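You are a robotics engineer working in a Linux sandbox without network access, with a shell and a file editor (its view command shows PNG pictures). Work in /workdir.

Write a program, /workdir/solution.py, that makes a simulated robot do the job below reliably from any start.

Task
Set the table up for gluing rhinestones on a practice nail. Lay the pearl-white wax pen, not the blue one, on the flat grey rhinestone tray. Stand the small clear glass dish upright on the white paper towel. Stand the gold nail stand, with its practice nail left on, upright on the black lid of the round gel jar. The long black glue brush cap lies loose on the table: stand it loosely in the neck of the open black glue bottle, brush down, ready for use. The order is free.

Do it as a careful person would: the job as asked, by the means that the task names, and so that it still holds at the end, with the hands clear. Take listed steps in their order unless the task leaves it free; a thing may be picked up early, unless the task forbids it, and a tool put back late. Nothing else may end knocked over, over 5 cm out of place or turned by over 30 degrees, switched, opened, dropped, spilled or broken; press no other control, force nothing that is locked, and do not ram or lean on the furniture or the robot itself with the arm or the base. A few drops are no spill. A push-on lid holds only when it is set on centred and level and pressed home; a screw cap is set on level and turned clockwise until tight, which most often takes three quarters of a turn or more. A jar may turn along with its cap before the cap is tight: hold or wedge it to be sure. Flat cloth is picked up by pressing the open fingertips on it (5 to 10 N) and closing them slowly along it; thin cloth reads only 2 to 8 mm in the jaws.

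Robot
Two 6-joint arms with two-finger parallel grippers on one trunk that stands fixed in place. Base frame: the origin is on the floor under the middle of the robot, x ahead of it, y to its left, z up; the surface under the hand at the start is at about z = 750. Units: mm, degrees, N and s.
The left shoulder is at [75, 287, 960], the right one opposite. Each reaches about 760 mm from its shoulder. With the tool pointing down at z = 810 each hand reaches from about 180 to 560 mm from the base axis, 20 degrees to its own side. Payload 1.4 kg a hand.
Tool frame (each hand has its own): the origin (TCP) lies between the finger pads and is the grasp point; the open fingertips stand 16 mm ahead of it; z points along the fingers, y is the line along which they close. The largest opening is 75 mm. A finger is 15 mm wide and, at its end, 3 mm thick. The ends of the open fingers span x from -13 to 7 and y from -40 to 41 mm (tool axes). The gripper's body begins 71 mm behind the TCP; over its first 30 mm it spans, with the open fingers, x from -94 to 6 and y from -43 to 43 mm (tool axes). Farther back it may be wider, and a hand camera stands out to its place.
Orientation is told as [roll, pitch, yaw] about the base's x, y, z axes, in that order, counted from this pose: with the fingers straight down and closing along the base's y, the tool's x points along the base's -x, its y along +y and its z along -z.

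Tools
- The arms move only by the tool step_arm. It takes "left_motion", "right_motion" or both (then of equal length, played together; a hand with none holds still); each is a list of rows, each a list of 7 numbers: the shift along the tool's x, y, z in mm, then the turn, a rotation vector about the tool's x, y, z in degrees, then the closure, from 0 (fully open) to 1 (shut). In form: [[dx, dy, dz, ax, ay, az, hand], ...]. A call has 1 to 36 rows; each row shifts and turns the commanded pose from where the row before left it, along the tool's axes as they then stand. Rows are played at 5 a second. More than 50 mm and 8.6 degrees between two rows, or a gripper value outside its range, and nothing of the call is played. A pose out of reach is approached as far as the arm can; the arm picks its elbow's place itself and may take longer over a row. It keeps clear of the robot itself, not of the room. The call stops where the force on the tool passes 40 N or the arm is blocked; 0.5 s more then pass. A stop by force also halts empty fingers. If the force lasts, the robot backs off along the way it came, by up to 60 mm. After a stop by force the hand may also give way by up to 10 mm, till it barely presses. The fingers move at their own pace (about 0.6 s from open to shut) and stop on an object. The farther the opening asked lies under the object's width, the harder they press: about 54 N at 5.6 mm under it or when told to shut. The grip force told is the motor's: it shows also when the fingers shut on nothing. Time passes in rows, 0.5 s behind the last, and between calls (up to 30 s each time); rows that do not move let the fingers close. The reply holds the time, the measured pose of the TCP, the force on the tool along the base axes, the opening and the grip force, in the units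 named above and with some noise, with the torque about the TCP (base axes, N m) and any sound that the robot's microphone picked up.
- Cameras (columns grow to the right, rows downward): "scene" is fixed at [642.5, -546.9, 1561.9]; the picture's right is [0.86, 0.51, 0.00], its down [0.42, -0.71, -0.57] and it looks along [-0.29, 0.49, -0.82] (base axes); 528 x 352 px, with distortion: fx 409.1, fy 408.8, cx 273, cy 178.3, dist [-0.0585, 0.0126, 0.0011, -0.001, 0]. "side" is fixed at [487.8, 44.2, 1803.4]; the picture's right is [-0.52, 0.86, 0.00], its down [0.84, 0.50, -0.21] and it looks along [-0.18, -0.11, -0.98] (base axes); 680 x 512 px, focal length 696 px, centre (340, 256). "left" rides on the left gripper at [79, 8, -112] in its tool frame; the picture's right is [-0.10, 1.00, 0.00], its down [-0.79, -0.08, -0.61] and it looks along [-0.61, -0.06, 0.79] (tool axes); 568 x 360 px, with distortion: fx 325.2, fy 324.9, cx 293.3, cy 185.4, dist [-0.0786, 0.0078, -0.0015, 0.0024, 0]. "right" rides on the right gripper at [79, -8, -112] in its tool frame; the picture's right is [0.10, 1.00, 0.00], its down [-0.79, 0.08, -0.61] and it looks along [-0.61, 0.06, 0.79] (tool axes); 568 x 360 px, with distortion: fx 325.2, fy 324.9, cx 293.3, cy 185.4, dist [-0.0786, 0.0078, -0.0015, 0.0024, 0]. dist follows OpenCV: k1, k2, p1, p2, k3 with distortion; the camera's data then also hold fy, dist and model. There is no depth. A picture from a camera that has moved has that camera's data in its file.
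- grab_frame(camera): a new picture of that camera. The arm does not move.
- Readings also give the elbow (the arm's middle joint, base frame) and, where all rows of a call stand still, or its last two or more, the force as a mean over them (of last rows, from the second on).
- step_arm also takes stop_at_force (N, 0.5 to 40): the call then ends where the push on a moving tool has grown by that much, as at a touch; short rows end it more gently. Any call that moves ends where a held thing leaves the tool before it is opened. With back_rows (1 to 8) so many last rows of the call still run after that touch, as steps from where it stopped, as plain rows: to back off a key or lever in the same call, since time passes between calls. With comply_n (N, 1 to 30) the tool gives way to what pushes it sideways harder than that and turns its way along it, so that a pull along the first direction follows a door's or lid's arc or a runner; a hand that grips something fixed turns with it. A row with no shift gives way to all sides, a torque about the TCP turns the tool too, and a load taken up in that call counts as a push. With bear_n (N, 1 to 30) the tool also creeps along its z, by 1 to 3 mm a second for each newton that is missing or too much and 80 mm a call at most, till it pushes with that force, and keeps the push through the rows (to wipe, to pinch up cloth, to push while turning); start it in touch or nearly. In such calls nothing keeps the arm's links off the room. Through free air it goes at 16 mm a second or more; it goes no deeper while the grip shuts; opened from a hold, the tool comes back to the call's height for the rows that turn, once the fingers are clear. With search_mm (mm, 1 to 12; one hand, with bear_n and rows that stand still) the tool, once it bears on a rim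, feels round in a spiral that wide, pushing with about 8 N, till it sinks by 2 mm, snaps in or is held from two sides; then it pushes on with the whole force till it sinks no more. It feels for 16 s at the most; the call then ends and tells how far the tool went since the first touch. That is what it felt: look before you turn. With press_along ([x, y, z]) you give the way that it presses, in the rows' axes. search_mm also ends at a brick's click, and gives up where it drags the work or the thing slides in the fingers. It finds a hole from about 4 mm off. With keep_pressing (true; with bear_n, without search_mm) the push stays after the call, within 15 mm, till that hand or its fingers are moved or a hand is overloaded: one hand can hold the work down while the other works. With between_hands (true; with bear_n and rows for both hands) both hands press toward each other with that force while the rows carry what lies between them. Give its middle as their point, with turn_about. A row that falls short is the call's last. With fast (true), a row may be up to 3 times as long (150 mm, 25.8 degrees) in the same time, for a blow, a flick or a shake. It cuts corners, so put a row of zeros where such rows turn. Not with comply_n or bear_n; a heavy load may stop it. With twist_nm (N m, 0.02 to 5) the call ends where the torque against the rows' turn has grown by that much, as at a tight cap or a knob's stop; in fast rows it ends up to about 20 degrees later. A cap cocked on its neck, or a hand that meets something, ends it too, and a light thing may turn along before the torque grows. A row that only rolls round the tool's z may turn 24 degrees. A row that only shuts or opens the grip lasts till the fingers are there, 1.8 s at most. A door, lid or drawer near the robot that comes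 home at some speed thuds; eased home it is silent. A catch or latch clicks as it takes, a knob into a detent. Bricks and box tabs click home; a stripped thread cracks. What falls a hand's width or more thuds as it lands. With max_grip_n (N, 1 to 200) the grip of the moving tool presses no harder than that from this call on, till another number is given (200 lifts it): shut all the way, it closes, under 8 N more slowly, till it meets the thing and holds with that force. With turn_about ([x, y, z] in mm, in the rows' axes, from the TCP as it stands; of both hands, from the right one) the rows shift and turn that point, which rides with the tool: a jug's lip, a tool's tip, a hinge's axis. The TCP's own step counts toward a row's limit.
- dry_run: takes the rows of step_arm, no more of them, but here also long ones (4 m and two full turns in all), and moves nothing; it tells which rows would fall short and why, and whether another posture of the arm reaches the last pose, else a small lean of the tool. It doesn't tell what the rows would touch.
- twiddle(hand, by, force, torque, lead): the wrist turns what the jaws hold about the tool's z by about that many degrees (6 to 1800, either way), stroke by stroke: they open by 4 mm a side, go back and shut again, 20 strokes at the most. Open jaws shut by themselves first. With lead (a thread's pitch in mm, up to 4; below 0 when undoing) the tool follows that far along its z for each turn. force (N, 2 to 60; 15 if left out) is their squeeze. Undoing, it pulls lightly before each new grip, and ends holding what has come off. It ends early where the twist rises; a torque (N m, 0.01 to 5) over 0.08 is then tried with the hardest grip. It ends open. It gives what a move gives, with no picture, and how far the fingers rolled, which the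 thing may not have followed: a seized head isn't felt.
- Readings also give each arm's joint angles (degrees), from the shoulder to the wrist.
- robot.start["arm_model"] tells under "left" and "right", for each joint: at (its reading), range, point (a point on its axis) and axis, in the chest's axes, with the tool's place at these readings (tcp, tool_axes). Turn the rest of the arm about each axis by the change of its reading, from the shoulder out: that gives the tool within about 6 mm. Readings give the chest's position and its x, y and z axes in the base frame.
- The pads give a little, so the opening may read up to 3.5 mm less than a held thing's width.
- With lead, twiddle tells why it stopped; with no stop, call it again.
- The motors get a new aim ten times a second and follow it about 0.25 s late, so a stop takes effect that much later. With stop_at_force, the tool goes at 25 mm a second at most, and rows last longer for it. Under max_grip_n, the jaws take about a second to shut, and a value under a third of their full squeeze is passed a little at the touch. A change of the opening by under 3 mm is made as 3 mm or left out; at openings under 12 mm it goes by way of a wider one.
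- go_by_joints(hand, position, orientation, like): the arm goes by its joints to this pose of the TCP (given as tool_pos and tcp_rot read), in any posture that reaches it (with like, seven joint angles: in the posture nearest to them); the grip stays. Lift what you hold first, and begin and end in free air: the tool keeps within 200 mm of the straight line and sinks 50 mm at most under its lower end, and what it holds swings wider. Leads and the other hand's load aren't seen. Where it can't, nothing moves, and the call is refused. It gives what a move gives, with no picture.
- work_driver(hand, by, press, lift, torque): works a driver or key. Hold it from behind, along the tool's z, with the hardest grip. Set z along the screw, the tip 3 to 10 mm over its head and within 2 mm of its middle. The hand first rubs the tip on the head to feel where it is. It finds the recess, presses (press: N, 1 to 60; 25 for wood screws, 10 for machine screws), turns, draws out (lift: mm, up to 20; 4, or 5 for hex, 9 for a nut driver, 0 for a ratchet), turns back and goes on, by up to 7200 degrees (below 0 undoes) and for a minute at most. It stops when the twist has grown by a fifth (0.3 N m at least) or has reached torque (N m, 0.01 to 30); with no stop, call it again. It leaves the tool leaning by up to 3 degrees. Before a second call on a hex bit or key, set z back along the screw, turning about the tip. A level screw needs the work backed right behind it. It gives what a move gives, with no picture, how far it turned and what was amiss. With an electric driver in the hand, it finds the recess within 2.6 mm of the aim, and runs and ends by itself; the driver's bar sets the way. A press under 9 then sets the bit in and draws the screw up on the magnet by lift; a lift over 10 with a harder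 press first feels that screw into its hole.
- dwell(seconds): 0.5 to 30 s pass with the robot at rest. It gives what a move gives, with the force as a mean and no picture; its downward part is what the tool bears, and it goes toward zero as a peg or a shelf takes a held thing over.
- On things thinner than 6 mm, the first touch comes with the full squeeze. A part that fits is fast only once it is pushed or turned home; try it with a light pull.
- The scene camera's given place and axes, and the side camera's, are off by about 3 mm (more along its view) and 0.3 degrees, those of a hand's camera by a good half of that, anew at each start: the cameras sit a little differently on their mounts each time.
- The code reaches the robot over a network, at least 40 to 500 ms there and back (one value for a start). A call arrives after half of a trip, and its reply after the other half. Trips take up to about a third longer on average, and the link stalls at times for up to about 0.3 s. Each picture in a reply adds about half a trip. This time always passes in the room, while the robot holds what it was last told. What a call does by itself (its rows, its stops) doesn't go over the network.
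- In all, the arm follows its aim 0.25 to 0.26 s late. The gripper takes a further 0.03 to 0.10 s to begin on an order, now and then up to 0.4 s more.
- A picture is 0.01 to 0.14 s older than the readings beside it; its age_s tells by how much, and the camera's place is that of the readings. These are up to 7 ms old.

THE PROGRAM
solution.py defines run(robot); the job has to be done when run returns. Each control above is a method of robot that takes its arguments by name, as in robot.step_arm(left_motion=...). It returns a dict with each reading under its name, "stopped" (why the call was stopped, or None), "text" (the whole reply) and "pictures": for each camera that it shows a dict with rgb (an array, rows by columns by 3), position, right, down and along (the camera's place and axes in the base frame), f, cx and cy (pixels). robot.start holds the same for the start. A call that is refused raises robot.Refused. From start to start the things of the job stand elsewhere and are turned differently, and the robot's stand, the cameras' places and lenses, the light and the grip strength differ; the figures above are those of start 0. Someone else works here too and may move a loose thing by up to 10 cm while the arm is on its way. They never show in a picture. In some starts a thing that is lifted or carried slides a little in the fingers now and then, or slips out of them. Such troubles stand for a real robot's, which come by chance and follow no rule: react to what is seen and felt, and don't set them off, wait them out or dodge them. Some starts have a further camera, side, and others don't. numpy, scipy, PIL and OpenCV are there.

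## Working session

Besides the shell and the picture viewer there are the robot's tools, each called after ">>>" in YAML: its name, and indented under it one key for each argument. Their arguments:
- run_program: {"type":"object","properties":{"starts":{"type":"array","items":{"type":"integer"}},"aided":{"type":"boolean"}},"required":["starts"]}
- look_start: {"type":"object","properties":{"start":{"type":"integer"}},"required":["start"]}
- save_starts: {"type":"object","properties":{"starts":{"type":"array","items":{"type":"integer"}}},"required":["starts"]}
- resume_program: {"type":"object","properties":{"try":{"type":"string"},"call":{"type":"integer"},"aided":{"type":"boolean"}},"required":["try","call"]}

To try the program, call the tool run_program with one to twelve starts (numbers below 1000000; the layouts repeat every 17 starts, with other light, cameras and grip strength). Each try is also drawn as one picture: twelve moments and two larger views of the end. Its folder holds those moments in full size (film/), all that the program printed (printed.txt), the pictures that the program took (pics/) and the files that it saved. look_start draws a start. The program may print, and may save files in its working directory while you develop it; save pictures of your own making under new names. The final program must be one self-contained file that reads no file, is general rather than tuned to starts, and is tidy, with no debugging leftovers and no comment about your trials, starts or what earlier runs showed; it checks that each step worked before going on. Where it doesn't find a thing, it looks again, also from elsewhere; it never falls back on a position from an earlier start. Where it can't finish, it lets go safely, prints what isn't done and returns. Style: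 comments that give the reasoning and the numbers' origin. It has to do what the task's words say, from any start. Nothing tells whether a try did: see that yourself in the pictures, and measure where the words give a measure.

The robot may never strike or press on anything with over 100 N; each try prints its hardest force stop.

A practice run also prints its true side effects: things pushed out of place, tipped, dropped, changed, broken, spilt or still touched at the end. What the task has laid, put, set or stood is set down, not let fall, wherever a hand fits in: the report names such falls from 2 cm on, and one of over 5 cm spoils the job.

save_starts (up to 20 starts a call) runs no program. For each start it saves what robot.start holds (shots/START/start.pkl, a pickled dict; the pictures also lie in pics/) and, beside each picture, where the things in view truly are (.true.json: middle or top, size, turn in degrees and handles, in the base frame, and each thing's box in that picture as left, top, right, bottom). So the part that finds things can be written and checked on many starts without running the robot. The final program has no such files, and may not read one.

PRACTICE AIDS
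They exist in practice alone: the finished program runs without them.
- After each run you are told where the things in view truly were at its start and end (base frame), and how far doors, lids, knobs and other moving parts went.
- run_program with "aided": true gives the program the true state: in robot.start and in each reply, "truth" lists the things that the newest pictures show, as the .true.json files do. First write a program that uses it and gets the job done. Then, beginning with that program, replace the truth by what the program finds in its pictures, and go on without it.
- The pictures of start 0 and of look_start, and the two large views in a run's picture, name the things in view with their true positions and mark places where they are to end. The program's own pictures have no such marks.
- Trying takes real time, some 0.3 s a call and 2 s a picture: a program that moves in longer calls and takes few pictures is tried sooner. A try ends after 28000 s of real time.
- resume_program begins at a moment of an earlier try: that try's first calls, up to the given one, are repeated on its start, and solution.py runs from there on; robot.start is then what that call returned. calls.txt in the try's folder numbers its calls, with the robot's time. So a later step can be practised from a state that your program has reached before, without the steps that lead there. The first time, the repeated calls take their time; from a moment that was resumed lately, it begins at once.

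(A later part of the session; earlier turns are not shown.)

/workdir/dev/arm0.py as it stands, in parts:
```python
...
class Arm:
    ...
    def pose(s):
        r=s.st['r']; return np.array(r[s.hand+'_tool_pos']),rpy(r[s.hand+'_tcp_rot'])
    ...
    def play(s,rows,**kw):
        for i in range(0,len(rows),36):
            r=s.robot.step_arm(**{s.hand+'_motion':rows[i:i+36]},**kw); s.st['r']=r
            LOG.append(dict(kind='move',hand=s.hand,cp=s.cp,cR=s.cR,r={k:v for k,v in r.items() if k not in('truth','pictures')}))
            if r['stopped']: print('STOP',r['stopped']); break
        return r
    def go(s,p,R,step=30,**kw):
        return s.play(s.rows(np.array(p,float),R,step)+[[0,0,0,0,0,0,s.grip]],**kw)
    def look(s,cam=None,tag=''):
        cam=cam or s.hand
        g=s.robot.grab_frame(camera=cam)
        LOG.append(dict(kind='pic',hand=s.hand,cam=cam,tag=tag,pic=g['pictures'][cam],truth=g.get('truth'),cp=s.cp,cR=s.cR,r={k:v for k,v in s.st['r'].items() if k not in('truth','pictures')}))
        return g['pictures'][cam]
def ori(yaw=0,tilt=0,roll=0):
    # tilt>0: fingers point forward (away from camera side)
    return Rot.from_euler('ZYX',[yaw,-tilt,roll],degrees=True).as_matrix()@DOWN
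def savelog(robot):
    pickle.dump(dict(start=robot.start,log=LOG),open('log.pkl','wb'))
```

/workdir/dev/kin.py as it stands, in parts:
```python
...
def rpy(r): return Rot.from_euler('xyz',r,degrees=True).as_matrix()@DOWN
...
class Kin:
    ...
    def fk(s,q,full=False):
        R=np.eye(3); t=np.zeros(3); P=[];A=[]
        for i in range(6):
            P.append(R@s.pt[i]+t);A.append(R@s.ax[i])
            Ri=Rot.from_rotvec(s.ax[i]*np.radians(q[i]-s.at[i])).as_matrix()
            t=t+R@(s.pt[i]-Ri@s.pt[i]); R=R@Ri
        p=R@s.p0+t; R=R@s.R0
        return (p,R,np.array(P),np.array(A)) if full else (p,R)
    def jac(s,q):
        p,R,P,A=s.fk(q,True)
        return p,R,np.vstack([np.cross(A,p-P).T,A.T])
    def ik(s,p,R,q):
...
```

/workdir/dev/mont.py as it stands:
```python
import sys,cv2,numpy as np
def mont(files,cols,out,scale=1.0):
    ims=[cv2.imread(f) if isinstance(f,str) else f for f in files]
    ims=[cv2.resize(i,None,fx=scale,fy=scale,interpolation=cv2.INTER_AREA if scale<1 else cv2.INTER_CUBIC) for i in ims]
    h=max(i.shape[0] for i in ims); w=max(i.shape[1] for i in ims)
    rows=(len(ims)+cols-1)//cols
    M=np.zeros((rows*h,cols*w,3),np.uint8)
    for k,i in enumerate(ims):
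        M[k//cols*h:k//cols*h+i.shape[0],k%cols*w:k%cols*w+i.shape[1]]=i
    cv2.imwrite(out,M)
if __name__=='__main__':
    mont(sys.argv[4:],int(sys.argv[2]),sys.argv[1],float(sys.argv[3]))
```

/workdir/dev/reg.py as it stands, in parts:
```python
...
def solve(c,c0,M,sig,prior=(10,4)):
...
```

View /workdir/v/map.png

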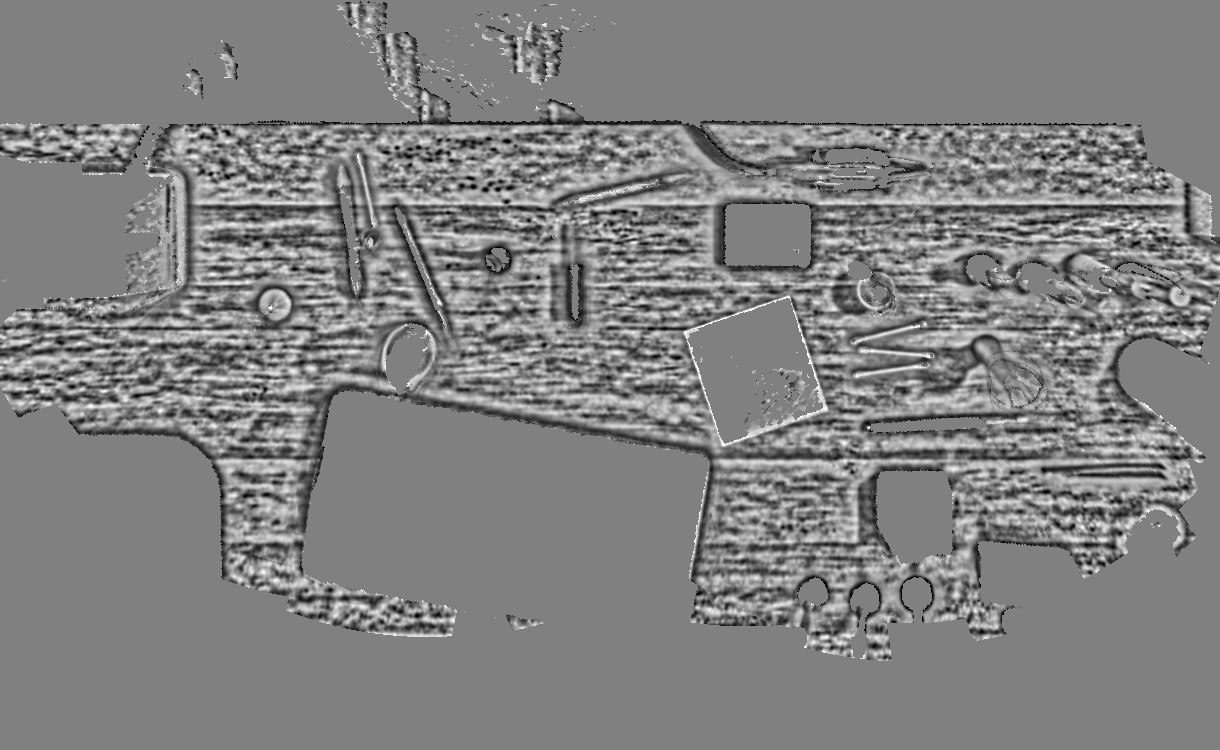

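```bash
cd /workdir/dev; (python3 reg.py runs/004_start1 & python3 reg.py runs/004_start11; wait); cat > an1.py <<'E'
import pickle,sys
from kin import *
np.set_printoptions(precision=2,suppress=True,linewidth=170)
for run in sys.argv[1:]:
    D=pickle.load(open(run+'/poses.pkl','rb'))
    for h in ('right','left'):
        k=Kin(D['start'],h); print(run,h)
        for e in D['poses']:
            if e['hand']!=h: continue
            q=np.array(e['r'][h+'_joint angles'])[J]
            p,R,Jm=k.jac(q)
            dR=e['R']@e['R0'].T; pt=e['p']+dR@(p-e['p0'])
            er=np.r_[pt-p,Rot.from_matrix(dR).as_rotvec()]
            dq=np.degrees(np.linalg.solve(Jm,er))
            print(q.round(0),'tcp',(pt-p).round(1),'rot',np.degrees(R.T@er[3:]),'dq',dq,e['info'][0])
E
python3 an1.py runs/004_start6
```

```text
0 40 46 0.48204800565267675
1 40 46 0.22124277487690602
2 40 46 0.2146278779780885
3 40 46 0.2198565478123904
0 46 46 0.48088296071166403
1 46 46 0.2318761841538855
2 46 46 0.22779695313787426
3 46 46 0.22059604214976525
runs/004_start6 right
[32. 17. 81. 82. 90. 31.] tcp [-1.7 -1.   2.4] rot [-2.51  0.49  2.96] dq [-1.47 -1.55  1.54 -0.88 -2.4   1.49] 315
[ 45.  42.  64.  45. 115.  50.] tcp [-2.1 -5.8 -3.1] rot [-1.3   1.41  2.28] dq [-1.08 -2.35  4.58 -2.76 -2.43  1.2 ] 80
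[45. 54. 38. 84. 96. 62.] tcp [ 0.1 -4.8 -0.5] rot [-1.23  1.86  2.79] dq [-1.3  -3.47  6.77 -3.67 -2.33  1.46] 232
[ 29.  51.  46.  84.  78. -23.] tcp [-1.4 -5.   2. ] rot [-1.92 -1.87  2.58] dq [-1.56 -2.59  4.37 -2.43 -2.49  1.2 ] 152
[ 31.   9. 108.  48.  97.  43.] tcp [-1.6 -2.8  2.9] rot [-2.09  1.12  2.79] dq [-1.74 -1.57  1.38 -0.61 -2.74  1.02] 230
[26. 40. 62. 70. 94. 44.] tcp [-0.4 -2.9  2.6] rot [-2.15  1.09  2.59] dq [-1.35 -1.72  2.48 -1.56 -2.51  1.21] 182
[  6.  13. 110.  54.  90.  72.] tcp [ 4.2 -2.8  5.8] rot [-1.97  2.19  2.73] dq [-2.1  -0.87  0.16 -0.48 -2.81  0.63] 163
[ 34.  36.  71.  60.  70. -33.] tcp [-2.2 -9.7  2.4] rot [-1.28 -1.94  2.6 ] dq [-1.9  -2.29  3.53 -1.55 -2.6   0.97] 92
[ 25.  33.  83.  69.  94. -34.] tcp [-2.  -4.1 -0.3] rot [-2.04 -2.44  2.8 ] dq [-1.91 -1.49  1.79 -1.31 -2.9   0.84] 173
[ 3. 28. 80. 68. 88. 24.] tcp [ 2.  -2.7  5.4] rot [-3.06  0.14  2.68] dq [-1.85 -0.91  0.33 -0.48 -2.98  0.87] 206
[ 38.  21.  93.  72. 120.  95.] tcp [ 0.4 -0.9 -2.6] rot [0.41 2.53 3.39] dq [-1.31 -0.59  0.9  -0.85 -2.44  2.  ] 142
[ 22.   6. 102.  66. 106.  66.] tcp [0.3 0.4 1.7] rot [-1.58  2.03  3.  ] dq [-1.51 -1.09  0.77 -0.74 -2.63  1.27] 211
[  8.   6. 110.  38.  96.  23.] tcp [-1.  -1.6  4.6] rot [-2.66  0.07  2.53] dq [-1.81 -1.48  0.93 -0.62 -3.27  0.79] 130
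[ 30.  38.  79.  33. 100.  15.] tcp [-2.4 -7.2  1.2] rot [-2.18  0.21  2.5 ] dq [-1.61 -2.01  3.07 -1.66 -2.98  1.03] 35
[ -1.  20. 101.  61. 105.  57.] tcp [ 5.1 -1.2  2.6] rot [-2.53  2.04  3.13] dq [-1.87 -0.64 -0.04 -0.88 -3.03  0.94] 181
[46. 34. 69. 81. 95. 91.] tcp [ 1.7 -2.6  0.4] rot [-0.45  2.25  3.06] dq [-1.34 -1.37  2.29 -1.5  -2.15  1.68] 212
[  9.  30.  80.  62. 109.  56.] tcp [ 2.  -1.7  3.1] rot [-2.27  1.83  3.09] dq [-1.57 -1.24  1.02 -1.22 -3.02  1.15] 131
[27. 33. 76. 54. 98.  9.] tcp [-1.9 -5.6  1. ] rot [-2.35 -0.17  2.84] dq [-1.68 -1.85  2.55 -1.49 -2.78  1.14] 119
[ 11.  10. 104.  59.  80. -16.] tcp [-1.  -3.   4.4] rot [-2.27 -1.94  2.51] dq [-2.26 -1.35  0.73 -0.24 -2.99  0.44] 225
[ 17.  14. 102.  60.  92.  13.] tcp [-0.3 -2.6  3.2] rot [-2.9  -0.39  3.  ] dq [-2.13 -1.44  1.02 -0.67 -2.89  0.85] 242
[ 27.  25.  80.  66. 117.  86.] tcp [ 0.8 -2.9  0.6] rot [-0.35  2.5   3.11] dq [-1.52 -1.15  1.29 -1.08 -2.75  1.35] 130
[ 39.  16. 100.  46.  93.  25.] tcp [-2.9 -4.9  1.3] rot [-2.01  0.38  2.69] dq [-1.52 -1.8   2.2  -0.99 -2.46  1.21] 178
[34. 43. 53. 75. 83. 60.] tcp [ 0.3 -4.1  3.9] rot [-1.62  1.53  2.44] dq [-1.31 -1.89  2.96 -1.54 -2.33  1.22] 258
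runs/004_start6 left
[28. 10. 90. 80. 90. 28.] tcp [ 3.4 -3.1 -0.4] rot [1.34 0.58 1.15] dq [-0.41  0.95 -0.95 -0.13 -1.45 -1.56] 328
[ 26.  41.  61.  65. 112.  41.] tcp [ 2.2 -0.  -1.5] rot [1.   1.27 1.13] dq [-0.62  0.98 -1.51  0.61 -1.72 -1.66] 152
[ 15.  22.  92.  51.  83. -42.] tcp [ 4.8 -5.7 -0.1] rot [ 1.28 -1.17  1.21] dq [-0.02  1.17 -1.62  0.45 -1.74 -1.23] 211
[ 8. 17. 92. 62. 94. 74.] tcp [-0.1 -3.  -0. ] rot [0.36 1.81 1.33] dq [-0.34  0.47 -0.45  0.11 -1.9  -1.66] 272
[ 8. 21. 99. 23. 77. -6.] tcp [ 3.2 -2.9  0.3] rot [ 1.57 -0.18  1.24] dq [-0.17  0.84 -1.07  0.25 -1.68 -1.37] 84
[44. 30. 73. 83. 92. 84.] tcp [ 3.6 -0.  -0.2] rot [0.05 1.45 0.94] dq [-0.96  0.92 -1.09  0.25 -1.35 -1.88] 215
[ 16.   7. 104.  61.  90. -35.] tcp [ 4.6 -5.8 -1.1] rot [ 1.42 -1.19  1.17] dq [-0.08  1.04 -1.11 -0.09 -1.86 -1.25] 217
[38. 35. 68. 52. 75. -7.] tcp [ 6.1 -1.  -1.7] rot [1.15 0.17 1.16] dq [-0.67  1.85 -2.54  1.17 -1.4  -1.87] 112
[35. 36. 62. 85. 96. 50.] tcp [ 2.8 -2.2 -0.8] rot [1.01 1.12 1.23] dq [-0.49  1.13 -1.52  0.3  -1.48 -1.72] 269
[ 34.  19. 101.  46.  92.  33.] tcp [ 3.1 -1.7 -1.3] rot [0.97 0.89 1.35] dq [-0.51  1.15 -1.21  0.26 -1.42 -1.84] 213
[  6.  40.  67.  68.  88. -17.] tcp [ 5.3 -3.9 -0.5] rot [ 1.76 -0.61  1.15] dq [-0.16  1.4  -2.28  0.82 -1.87 -1.3 ] 244
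[ 55.  29.  75.  69. 112.  52.] tcp [ 3.   0.1 -3. ] rot [0.37 1.34 1.27] dq [-0.82  1.03 -0.98  0.2  -1.38 -1.94] 222
[48. 34. 71. 70. 84. 15.] tcp [ 4.2 -2.7 -2.2] rot [0.95 0.48 1.19] dq [-0.46  1.58 -1.89  0.58 -1.08 -1.68] 215
[ 22.  -6. 127.  49. 127.  81.] tcp [-0.2 -3.4 -1.8] rot [0.13 1.87 1.44] dq [-0.42  0.47 -0.51 -0.05 -1.93 -1.83] 127
[38. 40. 65. 67. 83.  7.] tcp [ 6.  -0.8 -1.9] rot [1.1  0.3  0.91] dq [-0.71  1.71 -2.34  0.87 -1.24 -1.64] 194
[35. 55. 44. 82. 81. -8.] tcp [ 5.3 -3.8 -1.8] rot [ 1.26 -0.31  1.14] dq [-0.33  2.47 -4.14  1.6  -1.29 -1.46] 181
[ 35.   4. 119.  33.  80. -28.] tcp [ 4.9 -3.7 -0.4] rot [ 1.16 -0.53  1.12] dq [-0.51  1.36 -1.33  0.14 -1.48 -1.61] 158
[-5. 52. 47. 84. 78. 10.] tcp [ 5.3 -2.4 -0.2] rot [ 1.99 -0.    1.32] dq [-0.22  1.46 -2.42  0.66 -1.95 -1.46] 199
[  2.  15. 101.  43. 113.  39.] tcp [ 1.8 -1.7 -1.1] rot [1.27 1.44 1.08] dq [-0.51  0.64 -0.89  0.4  -2.07 -1.46] 172
[43. 36. 68. 74. 96. -6.] tcp [ 5.6 -2.7 -2.3] rot [1.39 0.06 0.93] dq [-0.69  1.74 -2.35  0.73 -1.4  -1.6 ] 217
[ 4. 33. 77. 60. 99. -4.] tcp [ 4.1 -3.  -0.7] rot [ 2.02 -0.13  1.12] dq [-0.3   0.99 -1.61  0.58 -2.08 -1.42] 218
[ -6.   8. 116.  44.  95.  29.] tcp [ 3.5 -3.7  0.2] rot [1.68 0.93 1.27] dq [-0.13  0.75 -0.87  0.11 -1.95 -1.4 ] 205
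[-3. 28. 77. 68. 87. 17.] tcp [ 3.3 -0.6 -0.1] rot [1.89 0.41 0.92] dq [-0.58  0.71 -0.89  0.06 -1.99 -1.49] 225
```

```bash
cd /workdir/dev; cat > an2.py <<'E'
import pickle,sys
from kin import *
np.set_printoptions(precision=2,suppress=True,linewidth=190)
def sk(v): return np.array([[0,-v[2],v[1]],[v[2],0,-v[0]],[-v[1],v[0],0]])
def grav(P,A,p):
    # torque of link masses about each joint (Nm)
    ms=[(1,1.3,(P[1]+P[2])/2),(2,0.9,(P[2]+P[3])/2),(3,0.45,P[4]),(4,0.4,P[5]),(5,0.6,(P[5]+p)/2)]
    t=np.zeros(6)
    for j,m,c in ms:
        for i in range(j+1): t[i]+=A[i]@np.cross((c-P[i])/1000,[0,0,-9.81*m])
    return t
for run in sys.argv[1:]:
    D=pickle.load(open(run+'/poses.pkl','rb'))
    for h in ('right','left'):
        k=Kin(D['start'],h); B=[];E=[];W=[]
        for e in D['poses']:
            if e['hand']!=h or e['info'][0]<80: continue
            q=np.array(e['r'][h+'_joint angles'])[J]
            p,R,P,A=k.fk(q,True); Jm=np.vstack([np.cross(A,p-P).T,A.T])*np.pi/180
            dR=e['R']@e['R0'].T; pt=e['p']+dR@(p-e['p0'])
            er=np.r_[pt-p,Rot.from_matrix(dR).as_rotvec()]
            I=np.eye(3);Z=np.zeros((3,3))
            b=dict(j=Jm,base=np.r_[I,Z],tool=np.r_[R,Z],trot=np.r_[Z,R]*np.pi/180,g=(Jm*grav(P,A,p))[:,1:4],
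               brot=(np.r_[-sk(p-P[0]),I]*np.pi/180)[:,:2],scale=np.r_[p-[400,0,750],0,0,0][:,None]/100,
               link=np.c_[np.r_[(P[2]-P[1])/264,0,0,0],np.r_[(P[3]-P[2])/252,0,0,0]],gain=Jm*(q-[20,30,80,60,90,20])/100)
            B.append(b);E.append(er)
        S=np.array([1,1,1,*[57.3*4]*3])
        for names in (['j','base'],['j','base','tool'],['j','base','tool','scale'],['j','base','tool','g'],['j','base','tool','scale','link'],['j','base','tool','trot','brot','scale','g','link','gain']):
            A=np.vstack([np.hstack([b[n] for n in names])*S[:,None] for b in B]); y=np.concatenate([e*S for e in E])
            x=np.linalg.solve(A.T@A+1e-3*np.eye(A.shape[1]),A.T@y); r=((y-A@x).reshape(-1,6))/S*[1,1,1,57.3,57.3,57.3]
            print(run[-7:],h,len(B),'+'.join(names),'rms',r.std(0),'\n      ',x if len(x)<20 else '')
E
python3 an2.py runs/004_start6 runs/004_start1 runs/004_start11
```

```text
_start6 right 22 j+base rms [1.16 1.95 1.76 0.32 0.18 0.18] 
       [-0.76  0.17 -0.35 -0.54 -2.6   2.02 -2.79 -8.25  1.24]
_start6 right 22 j+base+tool rms [0.46 1.22 1.58 0.32 0.18 0.18] 
       [-0.94  0.26 -0.53 -0.49 -2.61  1.83 -2.11 -8.69 -4.04  1.39  1.24 -5.59]
_start6 right 22 j+base+tool+scale rms [0.76 0.81 1.4  0.33 0.18 0.18] 
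       [ -0.9    0.69  -0.15  -1.32  -2.6    1.87  -3.47 -10.91   4.43   1.74   1.08  -3.43  -1.12]
_start6 right 22 j+base+tool+g rms [0.35 0.78 1.29 0.27 0.19 0.18] 
       [-0.9  -1.76  0.02 -0.09 -2.6   1.87  0.45 -7.66 -6.92  1.34  1.33 -4.49  0.14 -0.05  0.44]
_start6 right 22 j+base+tool+scale+link rms [0.38 0.73 1.3  0.33 0.17 0.18] 
       [ -0.88   0.48  -1.08  -0.2   -2.6    1.89 -12.02 -19.07   0.05   3.05   1.24   2.05  -3.91  11.43   5.34]
_start6 right 22 j+base+tool+trot+brot+scale+g+link+gain rms [0.3  0.62 0.24 0.07 0.08 0.14] 
       
_start6 left 23 j+base rms [0.96 1.36 0.91 0.31 0.13 0.15] 
       [-0.57 -0.02  0.56 -0.47 -1.66 -1.73  4.44 -2.92  1.24]
_start6 left 23 j+base+tool rms [0.66 0.92 0.89 0.3  0.13 0.14] 
       [-0.41 -0.14  0.32 -0.09 -1.64 -1.55  3.87 -3.04 -2.16 -1.89  1.44 -1.3 ]
_start6 left 23 j+base+tool+scale rms [0.69 0.78 0.77 0.3  0.13 0.14] 
       [-0.41  0.12  0.36 -0.41 -1.65 -1.55  2.85 -1.82  1.39 -1.92  1.51 -0.55 -0.59]
_start6 left 23 j+base+tool+g rms [0.6  0.8  0.79 0.3  0.14 0.14] 
       [-0.46 -0.96  0.16  0.35 -1.65 -1.6   4.48 -3.62 -4.57 -1.89  1.36 -0.73  0.06 -0.02  0.33]
_start6 left 23 j+base+tool+scale+link rms [0.61 0.77 0.75 0.31 0.13 0.14] 
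       [-0.43  0.09 -0.47  0.45 -1.65 -1.57 -4.85  5.   -0.44 -0.74  1.45  3.78 -2.92  8.1   5.31]
_start6 left 23 j+base+tool+trot+brot+scale+g+link+gain rms [0.61 0.73 0.19 0.07 0.06 0.13] 
       
_start1 right 22 j+base rms [1.36 1.69 1.3  0.37 0.22 0.16] 
       [-0.29  0.07 -0.24  2.93 -0.63 -1.54  7.13 -4.01 -0.28]
_start1 right 22 j+base+tool rms [0.62 0.95 1.16 0.38 0.22 0.17] 
       [-0.26  0.07 -0.28  2.96 -0.61 -1.52  9.02 -3.4  -7.79  1.18 -0.26 -7.76]
_start1 right 22 j+base+tool+scale rms [0.68 0.83 1.02 0.39 0.22 0.17] 
       [-0.25  0.44 -0.48  2.76 -0.6  -1.5   7.32 -4.81 -3.85  1.41 -0.99 -6.56 -0.83]
_start1 right 22 j+base+tool+g rms [0.65 0.86 1.03 0.36 0.12 0.17] 
       [-0.25 -0.89 -0.27  3.08 -0.6  -1.5   9.69 -2.79 -7.07  1.33 -0.61 -5.34  0.08  0.    0.56]
_start1 right 22 j+base+tool+scale+link rms [0.62 0.83 0.96 0.39 0.22 0.17] 
       [-0.24  0.35 -0.7   3.06 -0.6  -1.49  6.9  -5.56 -6.88  1.5  -0.75 -5.99 -1.01  2.6  -0.29]
_start1 right 22 j+base+tool+trot+brot+scale+g+link+gain rms [0.46 0.7  0.38 0.07 0.07 0.11] 
       
_start1 left 22 j+base rms [1.26 1.73 0.91 0.3  0.16 0.14] 
       [ 0.12 -0.27  0.54  0.33  1.21  1.65 -1.64 -5.89  1.24]
_start1 left 22 j+base+tool rms [0.62 1.08 0.81 0.3  0.16 0.14] 
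       [ 0.1  -0.2   0.58  0.22  1.22  1.61 -0.14 -4.77 -1.88  1.45 -1.14 -4.3 ]
_start1 left 22 j+base+tool+scale rms [0.68 0.98 0.82 0.3  0.16 0.14] 
       [ 0.09 -0.08  0.66  0.01  1.22  1.6  -0.44 -4.    0.66  1.75 -1.24 -3.58 -0.41]
_start1 left 22 j+base+tool+g rms [0.64 1.01 0.77 0.29 0.1  0.14] 
       [ 0.07 -0.78  0.57  0.18  1.21  1.58  0.46 -5.33 -1.62  1.6  -1.08 -3.19  0.04  0.03  0.35]
_start1 left 22 j+base+tool+scale+link rms [0.67 0.97 0.8  0.3  0.16 0.14] 
       [ 0.08 -0.07  0.52  0.13  1.22  1.6  -6.5   1.17  2.62  2.55 -1.14 -0.05 -2.19  5.3   4.55]
_start1 left 22 j+base+tool+trot+brot+scale+g+link+gain rms [0.53 0.83 0.25 0.09 0.08 0.13] 
       
start11 right 17 j+base rms [2.61 2.4  3.73 0.2  0.29 0.15] 
       [ 0.27  0.83 -2.    8.23 -0.3   0.09 25.86 -4.93 -5.02]
start11 right 17 j+base+tool rms [2.49 2.08 3.78 0.21 0.29 0.15] 
       [  0.15   0.95  -2.41   8.51  -0.3   -0.02  26.06  -4.81 -11.24   0.3    0.18  -5.41]
start11 right 17 j+base+tool+scale rms [2.53 1.6  3.59 0.21 0.29 0.15] 
       [ 0.19  1.3  -1.73  7.43 -0.29  0.01 24.69 -8.62 -1.28  0.23  0.76 -3.67 -1.83]
start11 right 17 j+base+tool+g rms [2.29 2.09 3.73 0.19 0.3  0.15] 
       [ 0.34  0.07 -4.22  8.32 -0.27  0.18 27.2  -5.13 -8.26  0.06  0.07 -2.36  0.06  0.47  0.16]
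start11 right 17 j+base+tool+scale+link rms [2.19 1.7  3.57 0.2  0.29 0.15] 
       [  0.27   1.21  -2.89   8.66  -0.28   0.09  15.01 -18.46  -3.98   1.7    0.92   4.15  -5.24  13.04   5.31]
start11 right 17 j+base+tool+trot+brot+scale+g+link+gain rms [1.87 1.64 3.18 0.15 0.12 0.14] 
       
start11 left 22 j+base rms [0.96 1.45 1.27 0.4  0.18 0.11] 
       [ 0.12 -0.51  1.24 -2.22  0.28 -1.69 -4.19 -3.14  3.03]
start11 left 22 j+base+tool rms [0.4  0.66 1.05 0.41 0.18 0.11] 
       [ 0.1  -0.26  0.69 -1.94  0.3  -1.71 -3.72 -2.68 -0.05  1.94 -0.07 -2.69]
start11 left 22 j+base+tool+scale rms [0.44 0.63 1.03 0.41 0.18 0.11] 
       [ 0.1  -0.07  0.54 -1.99  0.3  -1.72 -4.55 -1.89  1.63  2.03  0.01 -2.07 -0.34]
start11 left 22 j+base+tool+g rms [0.4  0.65 0.98 0.38 0.12 0.11] 
       [ 0.05 -0.81  0.21 -1.87  0.29 -1.77 -3.63 -3.14  0.61  1.97 -0.12 -0.89  0.05  0.09  0.36]
start11 left 22 j+base+tool+scale+link rms [0.4  0.62 1.   0.41 0.18 0.11] 
       [  0.08  -0.03   0.3   -1.79   0.3   -1.73 -13.32   5.67   4.79   3.23   0.     3.24  -2.9    7.43   6.64]
start11 left 22 j+base+tool+trot+brot+scale+g+link+gain rms [0.26 0.54 0.32 0.07 0.07 0.1 ] 
       
```

```bash
cd /workdir/dev; cat > an3.py <<'E'
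import pickle,sys
from kin import *
np.set_printoptions(precision=2,suppress=True,linewidth=190)
for run in sys.argv[1:]:
    D=pickle.load(open(run+'/log.pkl','rb'))
    for h in ('right','left'):
        k=Kin(D['start'],h); q0=np.array(D['start'][h+'_joint angles'])[J]; E=[];S=[];Q=[]
        for e in D['log']:
            if e['kind']!='move' or e['hand']!=h: continue
            q=np.array(e['r'][h+'_joint angles'])[J]
            qm,_=k.ik(np.array(e['r'][h+'_tool_pos']),rpy(e['r'][h+'_tcp_rot']),q)
            qc,_=k.ik(e['cp'],e['cR'],q)
            qb,_=k.ik(e['cp']+(k.fk(q0)[0]-e['cp'])*.1,e['cR']@Rot.from_rotvec(Rot.from_matrix(e['cR'].T@k.fk(q0)[1]).as_rotvec()*.1).as_matrix(),q)
            E.append(qc-qm);S.append(np.where(abs(qc-qb)>0.5,np.sign(qc-qb),0));q0=q
        E=np.array(E);S=np.array(S)
        print(run,h)
        for s in (1,-1): print('  dir',s,np.array([E[S[:,j]==s,j].mean() for j in range(6)]),np.array([E[S[:,j]==s,j].std() for j in range(6)]))
E
python3 an3.py runs/004_start6 runs/004_start1 runs/004_start11
```

```text
runs/004_start6 right
  dir 1 [0.24 0.81 0.39 0.37 0.27 0.32] [0.08 0.17 0.23 0.21 0.14 0.16]
  dir -1 [-0.09 -0.55 -0.73 -0.16 -0.31 -0.2 ] [0.16 0.22 0.27 0.22 0.13 0.14]
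runs/004_start6 left
  dir 1 [0.11 0.44 0.51 0.01 0.29 0.26] [0.11 0.29 0.23 0.4  0.15 0.15]
  dir -1 [-0.24 -0.61 -0.11 -0.44 -0.37 -0.35] [0.16 0.14 0.57 0.18 0.11 0.11]
runs/004_start1 right
  dir 1 [0.08 0.81 0.22 0.74 0.36 0.34] [0.11 0.4  0.15 0.52 0.12 0.16]
  dir -1 [-0.16 -0.61 -0.99 -0.22 -0.39 -0.16] [0.12 0.23 0.8  0.22 0.13 0.16]
runs/004_start1 left
  dir 1 [0.19 0.72 0.3  0.33 0.31 0.34] [0.1  0.23 0.29 0.36 0.11 0.11]
  dir -1 [-0.21 -0.58 -0.46 -0.25 -0.32 -0.33] [0.09 0.27 0.37 0.24 0.14 0.14]
runs/004_start11 right
  dir 1 [0.15 0.71 0.42 1.56 0.29 0.48] [0.14 0.54 0.63 2.03 0.12 0.23]
  dir -1 [-0.18 -0.56 -0.57 -0.5  -0.37 -0.21] [0.12 0.46 0.84 0.31 0.13 0.15]
runs/004_start11 left
  dir 1 [0.1  0.51 0.39 0.45 0.48 0.33] [0.25 0.25 0.45 0.4  0.19 0.22]
  dir -1 [-0.16 -0.48 -0.89 -0.23 -0.42 -0.4 ] [0.21 0.18 0.47 0.55 0.12 0.2 ]
```

```bash
cd /workdir; cat > dev/p3.py <<'E'
B=np.array([0.17,0.65,0.5,0.4,0.33,0.3])
def run(robot):
    np.set_printoptions(precision=2,suppress=True,linewidth=190)
    st={'r':robot.start}
    L,R=Arm(robot,'left',st),Arm(robot,'right',st)
    rng=np.random.default_rng(0)
    try:
        L.go([380,300,920],ori(0,65)); R.go([380,-250,920],ori(0,65))
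        for a in (L,R):
            for g in (0,0.3,0.6,0.8,1):
                a.grip=g; a.play([[0,0,0,0,0,0,g]]*3); a.look(tag='w'); print(g,st['r'][a.hand+'_width'])
            a.grip=0
        L.go([300,330,950],ori(0,0))
        a=R
        a.go([420,-100,870],ori(20,20))
        def qm(): return a.kin.ik(*a.pose(),a.q())[0]
        for mode in ('play','dither'):
          for t in range(6):
            p=np.array([420,-100,870])+rng.uniform(-1,1,3)*(20 if t<3 else 3); o=ori(20,20)
            qt=a.kin.ik(p,o,a.q())[0]; out=[]
            if mode=='play':
                qc=a.kin.ik(a.cp,a.cR,a.q())[0]
                for it in range(5):
                    e=qt-qm()
                    if it==0: qc=qt+B*np.sign(e)
                    else:
                        lag=qc-qm()
                        qc=np.where(abs(e)<0.04,qc,np.where(lag*np.sign(e)>0.7*B,qc+e,qt+B*np.sign(e)*0.8))
                    a.go(*a.kin.fk(qc),step=10); out.append(a.pose()[0]-p)
                    if it==0: print('   e',e,'->',qt-qm())
            else:
                bias=np.zeros(6)
                for it in range(3):
                    rows=a.rows(*a.kin.fk(qt+bias),step=10)
                    for k in (1.3,-1.2,1.1,-1,0.9,-0.7,0): rows+=a.rows(*a.kin.fk(qt+bias+k*B),step=40)
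                    a.play(rows); out.append(a.pose()[0]-p); bias+=qt-qm()
            st['r']=robot.dwell(seconds=2); out.append(a.pose()[0]-p)
            print(mode,*[np.round(x,1) for x in out])
    finally: savelog(robot)
E
cat dev/kin.py dev/arm0.py dev/p3.py > solution.py
```

```text
(no output)
```

>>> run_program:
  starts: [6]

```text
start 6: the program ran to its end; ended at 144 s after 84 calls; force stops 0; side effects: none; picture: runs/005_start6/film.png
truly, at the start (base frame, mm): pearl wax pen middle [336.0, 24.0, 755.0], turned 103.0 degrees; rhinestone tray middle [380.0, 170.0, 754.0], turned 90.0 degrees; dappen dish middle [436.0, 280.0, 764.0], turned 129.0 degrees; paper towel middle [519.0, 161.0, 751.0], its own corners [[556.0, 231.0, 750.0], [556.0, 231.0, 751.0], [591.0, 127.0, 751.0], [591.0, 127.0, 750.0]], 53% lying open; gold nail stand middle [450.0, -320.0, 768.0], turned 90.0 degrees; gel jar lid middle [496.0, -184.0, 789.0], turned 90.0 degrees; glue brush cap middle [418.0, -20.0, 759.0], turned 90.0 degrees; nail glue bottle middle [406.0, -98.0, 778.0], turned -29.0 degrees; primer brush cap middle [383.0, -225.0, 787.0], turned 98.0 degrees; nail drill handpiece middle [315.0, 247.0, 766.0], turned 90.0 degrees; handpiece cradle middle [315.0, 250.0, 761.0], turned 90.0 degrees; primer bottle middle [383.0, -225.0, 774.0], turned 98.0 degrees; liner brush middle [424.0, -169.0, 755.0], turned 23.0 degrees; cotton swab middle [336.0, -229.0, 752.0], turned -168.0 degrees; blue wax pen middle [383.0, -244.0, 756.0], turned -173.0 degrees; sanding band middle [315.0, 331.0, 766.0], turned to -0.0 degrees (shut 0.0, open 360.0)
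truly, at the end (base frame, mm): pearl wax pen middle [336.0, 24.0, 755.0], turned 103.0 degrees; rhinestone tray middle [380.0, 170.0, 754.0], turned 90.0 degrees; dappen dish middle [436.0, 280.0, 764.0], turned 129.0 degrees; paper towel middle [519.0, 161.0, 751.0], its own corners [[556.0, 231.0, 750.0], [556.0, 231.0, 751.0], [591.0, 127.0, 751.0], [591.0, 127.0, 750.0]], 53% lying open; gold nail stand middle [450.0, -320.0, 768.0], turned 90.0 degrees; gel jar lid middle [496.0, -184.0, 789.0], turned 90.0 degrees; glue brush cap middle [418.0, -20.0, 759.0], turned 90.0 degrees; nail glue bottle middle [406.0, -98.0, 778.0], turned -29.0 degrees; liner brush middle [424.0, -169.0, 755.0], turned 23.0 degrees; primer brush cap middle [383.0, -225.0, 787.0], turned 98.0 degrees; builder gel jar middle [496.0, -184.0, 770.0], turned 90.0 degrees; primer bottle middle [383.0, -225.0, 774.0], turned 98.0 degrees; sanding band middle [315.0, 331.0, 766.0], turned to -0.0 degrees (shut 0.0, open 360.0); blue wax pen middle [383.0, -244.0, 756.0], turned -173.0 degrees; cotton swab middle [336.0, -229.0, 752.0], turned -168.0 degrees; cherry brush cap middle [415.0, 385.0, 789.0], turned 76.0 degrees
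truly, parts that move: sanding band turns from 0 (shut) to 360 (open) degrees: -0 at the start, -0 to -0 on the way, -0 at the end
0 74.9
0.3 53.0
0.6 30.0
0.8 14.8
1 0.0
0 74.9
0.3 53.0
0.6 30.0
0.8 14.8
1 0.0
   e [-1.26  2.34  1.55 -3.6  -0.79 -1.45] -> [-0.02  0.06 -0.59  0.45  0.17 -0.11]
play [-1.7 -0.1 -2. ] [-1.2 -1.3 -1.7] [-0.2  0.2  1.5] [ 0.4 -0.6  0.1] [-2.1  0.2 -1.4] [-2.2  0.2 -1.4]
   e [ 4.42 -4.77 -1.78  6.52  1.56  4.25] -> [-0.08 -0.11 -0.14  0.01 -0.15 -0.28]
play [-0.9 -0.1 -1.4] [ 0.2 -0.3  0.8] [1.8 0.9 1.1] [-1.6  0.3 -2. ] [-1.7 -1.4 -0.9] [-1.5 -1.3 -0.7]
   e [-2.19  4.8  -3.58 -1.8  -0.88 -2.2 ] -> [-0.1   0.23 -0.68  0.55 -0.02  0.  ]
play [-1.4  0.  -1.3] [2.5 1.5 1.2] [-0.8 -0.1 -1. ] [-0.3 -0.5 -0.5] [0.6 0.8 0.7] [0.6 0.8 0.7]
   e [-0.79 -0.59  2.14 -1.28 -0.22 -1.01] -> [-0.04  0.06 -0.11  0.18  0.17 -0.03]
play [-0.2  0.8 -0. ] [-0.2 -1.1 -0.4] [ 0.8  0.1 -0.1] [0.6 0.9 0.1] [-0.9  0.4 -0.3] [-1.   0.3 -0.4]
   e [-0.61 -0.92  0.25  0.45 -0.11 -0.68] -> [-0.14 -0.12 -0.33  0.14 -0.    0.13]
play [-1.7  0.1 -2.3] [-1.9 -0.8 -1.2] [2.1 0.1 2.3] [-2.2 -1.5 -1.6] [-1.9 -0.7 -1.1] [-1.8 -0.6 -1. ]
   e [ 0.73 -0.11  0.24 -0.45 -0.04  0.85] -> [-0.17  0.06 -0.4   0.34  0.04 -0.16]
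play [-1.4  0.9 -1.2] [-1.5 -1.4 -1.2] [0.8 1.  0.6] [-1.  -0.6 -1.3] [-2.2 -0.5 -1.1] [-2.  -0.4 -1. ]
dither [0.  0.7 0.1] [-1.3 -0.5 -0.8] [1.4 0.8 0.6] [1.3 0.8 0.6]
dither [-0.8 -0.9 -1.3] [0.1 0.7 1. ] [-1.  -0.3 -0.8] [-1.1 -0.1 -0.7]
dither [-0.2  1.3  0.2] [-1.4 -1.  -0.8] [ 1.1 -0.   0. ] [ 1.1 -0.   0.1]
dither [-1.2 -0.9 -0.1] [-0.9 -0.5 -2.1] [ 1.3 -0.   0.3] [1.1 0.1 0.1]
dither [-1.1 -0.5 -1.9] [ 0.4 -0.   0.4] [ 0.3  0.7 -0. ] [0.3 0.8 0.1]
dither [-0.3  0.1 -1.7] [-1.5 -0.9 -0.4] [ 0.5 -0.3  1.2] [ 0.4 -0.1  1.2]
```

```bash
cd /workdir/dev; cat > an4.py <<'E'
import pickle,sys
from kin import *
np.set_printoptions(precision=2,suppress=True,linewidth=190,sign=' ',floatmode='fixed')
D=pickle.load(open(sys.argv[1]+'/log.pkl','rb')); h='right'
k=Kin(D['start'],h); q0=None
for e in [e for e in D['log'] if e['kind']=='move' and e['hand']==h][int(sys.argv[2]):int(sys.argv[3])]:
    q=np.array(e['r'][h+'_joint angles'])[J]
    qm,_=k.ik(np.array(e['r'][h+'_tool_pos']),rpy(e['r'][h+'_tcp_rot']),q)
    qc,_=k.ik(e['cp'],e['cR'],q)
    if q0 is not None: print('dcmd',qc-qc0,'dq',q-q0,'lag',qc-qm)
    q0=q;qc0=qc
E
python3 an4.py runs/005_start6 6 37
python3 -c "
import pickle,numpy as np,sys,cv2
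from mont import mont
D=pickle.load(open('runs/005_start6/log.pkl','rb'))
ims=[((e['pic']['rgb'][...,::-1]/255.)**0.6*255).astype('u1') for e in D['log'] if e['kind']=='pic']
mont([ims[i] for i in (5,7,8,0)],2,'v/a.png',1.6)
"
```

```text
dcmd [-1.72  2.21  2.66 -4.19 -0.85 -1.76] dq [-1.20  2.30  2.20 -4.10 -1.00 -1.40] lag [-0.19  0.71 -0.09  0.05 -0.16 -0.41]
dcmd [ 0.00  0.06 -0.90  0.72  0.59 -0.11] dq [-0.10  0.10 -0.40  0.50  0.10 -0.10] lag [-0.07  0.66 -0.69  0.37  0.30 -0.43]
dcmd [ 0.31 -1.23 -0.29  0.05  0.00  0.00] dq [ 0.10 -0.10 -0.60  0.60  0.00 -0.30] lag [ 0.08 -0.54 -0.27 -0.23  0.31 -0.10]
dcmd [-0.27  0.00  1.09 -0.69  0.04  0.65] dq [-0.10  0.00  0.30 -0.60  0.20  0.20] lag [-0.07 -0.54  0.45 -0.36  0.23  0.30]
dcmd [ 0.27  0.00  0.05  0.00 -0.57  0.06] dq [ 0.20  0.00  0.40 -0.10 -0.20  0.20] lag [-0.01 -0.53  0.16 -0.32 -0.24  0.24]
dcmd [ 4.61 -4.91 -2.42  7.23  2.14  4.32] dq [ 4.50 -4.70 -1.60  6.50  1.80  4.50] lag [ 0.09 -0.76 -0.64  0.41  0.18  0.02]
dcmd [-0.31 -0.11 -0.14  0.00 -0.59 -0.54] dq [-0.10 -0.20 -0.10  0.10 -0.10 -0.30] lag [-0.13 -0.65 -0.62  0.35 -0.38 -0.23]
dcmd [-0.00  1.28 -0.00 -0.72 -0.12  0.00] dq [ 0.00  0.10 -0.10 -0.40  0.00  0.00] lag [-0.10  0.59 -0.57  0.05 -0.37 -0.17]
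dcmd [ 0.00  0.07  1.04  0.64  0.00  0.48] dq [ 0.00  0.10  0.40  0.20 -0.30  0.20] lag [-0.15  0.51  0.09  0.47 -0.09  0.02]
dcmd [ 0.00 -1.11 -0.80  0.15  0.64 -0.48] dq [ 0.00 -0.10 -0.30  0.50  0.40 -0.10] lag [-0.14 -0.49 -0.59  0.19  0.12 -0.37]
dcmd [-2.23  5.97 -3.59 -2.33 -1.33 -2.13] dq [-2.00  4.60 -2.90 -2.30 -0.90 -2.20] lag [-0.27  0.88 -1.18  0.15 -0.35 -0.30]
dcmd [-0.10  0.23 -0.68  0.72  0.00  0.00] dq [-0.20  0.50 -1.30  0.60 -0.20  0.00] lag [-0.23  0.61 -0.56  0.29 -0.20 -0.33]
dcmd [ 0.41 -1.40  1.58  0.00  0.59  0.00] dq [ 0.10 -0.10  0.60  0.10  0.20  0.00] lag [ 0.08 -0.71  0.48  0.11  0.23 -0.28]
dcmd [-0.27 -0.19  0.08 -0.64  0.00  0.00] dq [-0.10 -0.10  0.10 -0.20  0.00  0.00] lag [-0.13 -0.74  0.42 -0.33  0.22 -0.20]
dcmd [-0.00 -0.00 -0.88 -0.00 -0.53  0.54] dq [ 0.00 -0.20  0.00 -0.20 -0.10  0.30] lag [-0.14 -0.59 -0.46 -0.05 -0.22 -0.03]
dcmd [-0.82 -0.65  3.10 -1.62 -0.33 -1.28] dq [-0.70 -0.60  2.20 -1.50 -0.30 -1.00] lag [-0.21 -0.59  0.39 -0.22 -0.16 -0.33]
dcmd [-0.04  1.17 -0.90  0.72  0.59 -0.00] dq [ 0.00  0.10  0.00  0.30  0.30 -0.10] lag [-0.20  0.52 -0.48  0.26  0.02 -0.20]
dcmd [ 0.00  0.00 -0.08 -0.64 -0.53  0.54] dq [ 0.00  0.00  0.00 -0.30  0.00  0.30] lag [-0.23  0.50 -0.51 -0.10 -0.47  0.04]
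dcmd [ 0.00  0.00 -0.00  0.64 -0.20 -0.48] dq [-0.10  0.10 -0.20  0.10 -0.50 -0.40] lag [-0.16  0.45 -0.38  0.44 -0.14 -0.09]
dcmd [ 0.35 -1.04  0.88  0.12  0.73  0.48] dq [ 0.10 -0.10  0.10  0.20  0.30  0.40] lag [ 0.07 -0.57  0.43  0.27  0.34  0.08]
dcmd [-0.86 -1.02  0.37  0.55 -0.78 -1.06] dq [-0.40 -0.80  0.70  0.30 -0.20 -0.90] lag [-0.31 -0.77  0.17  0.54 -0.33 -0.17]
dcmd [-0.14 -0.12 -0.90  0.14 -0.00  0.54] dq [-0.20 -0.20 -0.10  0.30 -0.10  0.30] lag [-0.28 -0.73 -0.67  0.39 -0.20  0.15]
dcmd [ 0.00  0.00 -0.27 -0.86  0.59 -0.48] dq [ 0.00 -0.20 -0.40 -0.30  0.50 -0.20] lag [-0.34 -0.61 -0.42 -0.27 -0.08 -0.14]
dcmd [-0.00  1.29  1.07  0.64 -0.53  0.48] dq [-0.10  0.10  0.60  0.10 -0.50  0.20] lag [-0.22  0.64 -0.10  0.30 -0.18  0.02]
dcmd [ 0.45  0.12 -0.80 -0.00  0.53 -0.48] dq [ 0.30  0.00 -0.10  0.10  0.40 -0.10] lag [-0.05  0.69 -0.68  0.19 -0.08 -0.25]
dcmd [ 0.95 -1.43  1.37 -1.01 -0.28  1.40] dq [ 0.90 -0.10  0.60 -0.80  0.00  1.00] lag [-0.00 -0.59  0.10 -0.06 -0.29  0.14]
dcmd [-0.31  1.17 -0.90  0.72  0.59 -0.54] dq [-0.30  0.10 -0.20  0.60  0.00 -0.20] lag [-0.08  0.49 -0.59  0.13  0.25 -0.21]
dcmd [ 0.27  0.00 -0.19 -0.64  0.00  0.00] dq [ 0.20  0.00 -0.40 -0.20  0.20  0.00] lag [ 0.01  0.53 -0.53 -0.12  0.11 -0.25]
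dcmd [-0.27  0.00  0.99  0.64 -0.53 -0.00] dq [-0.10  0.00  0.40  0.00 -0.30  0.00] lag [-0.08  0.50  0.13  0.43 -0.11 -0.19]
dcmd [ 0.27 -0.00 -0.80  0.11  0.53  0.48] dq [ 0.10  0.00 -0.10  0.30  0.30  0.20] lag [ 0.03  0.53 -0.62  0.22  0.19  0.12]
```

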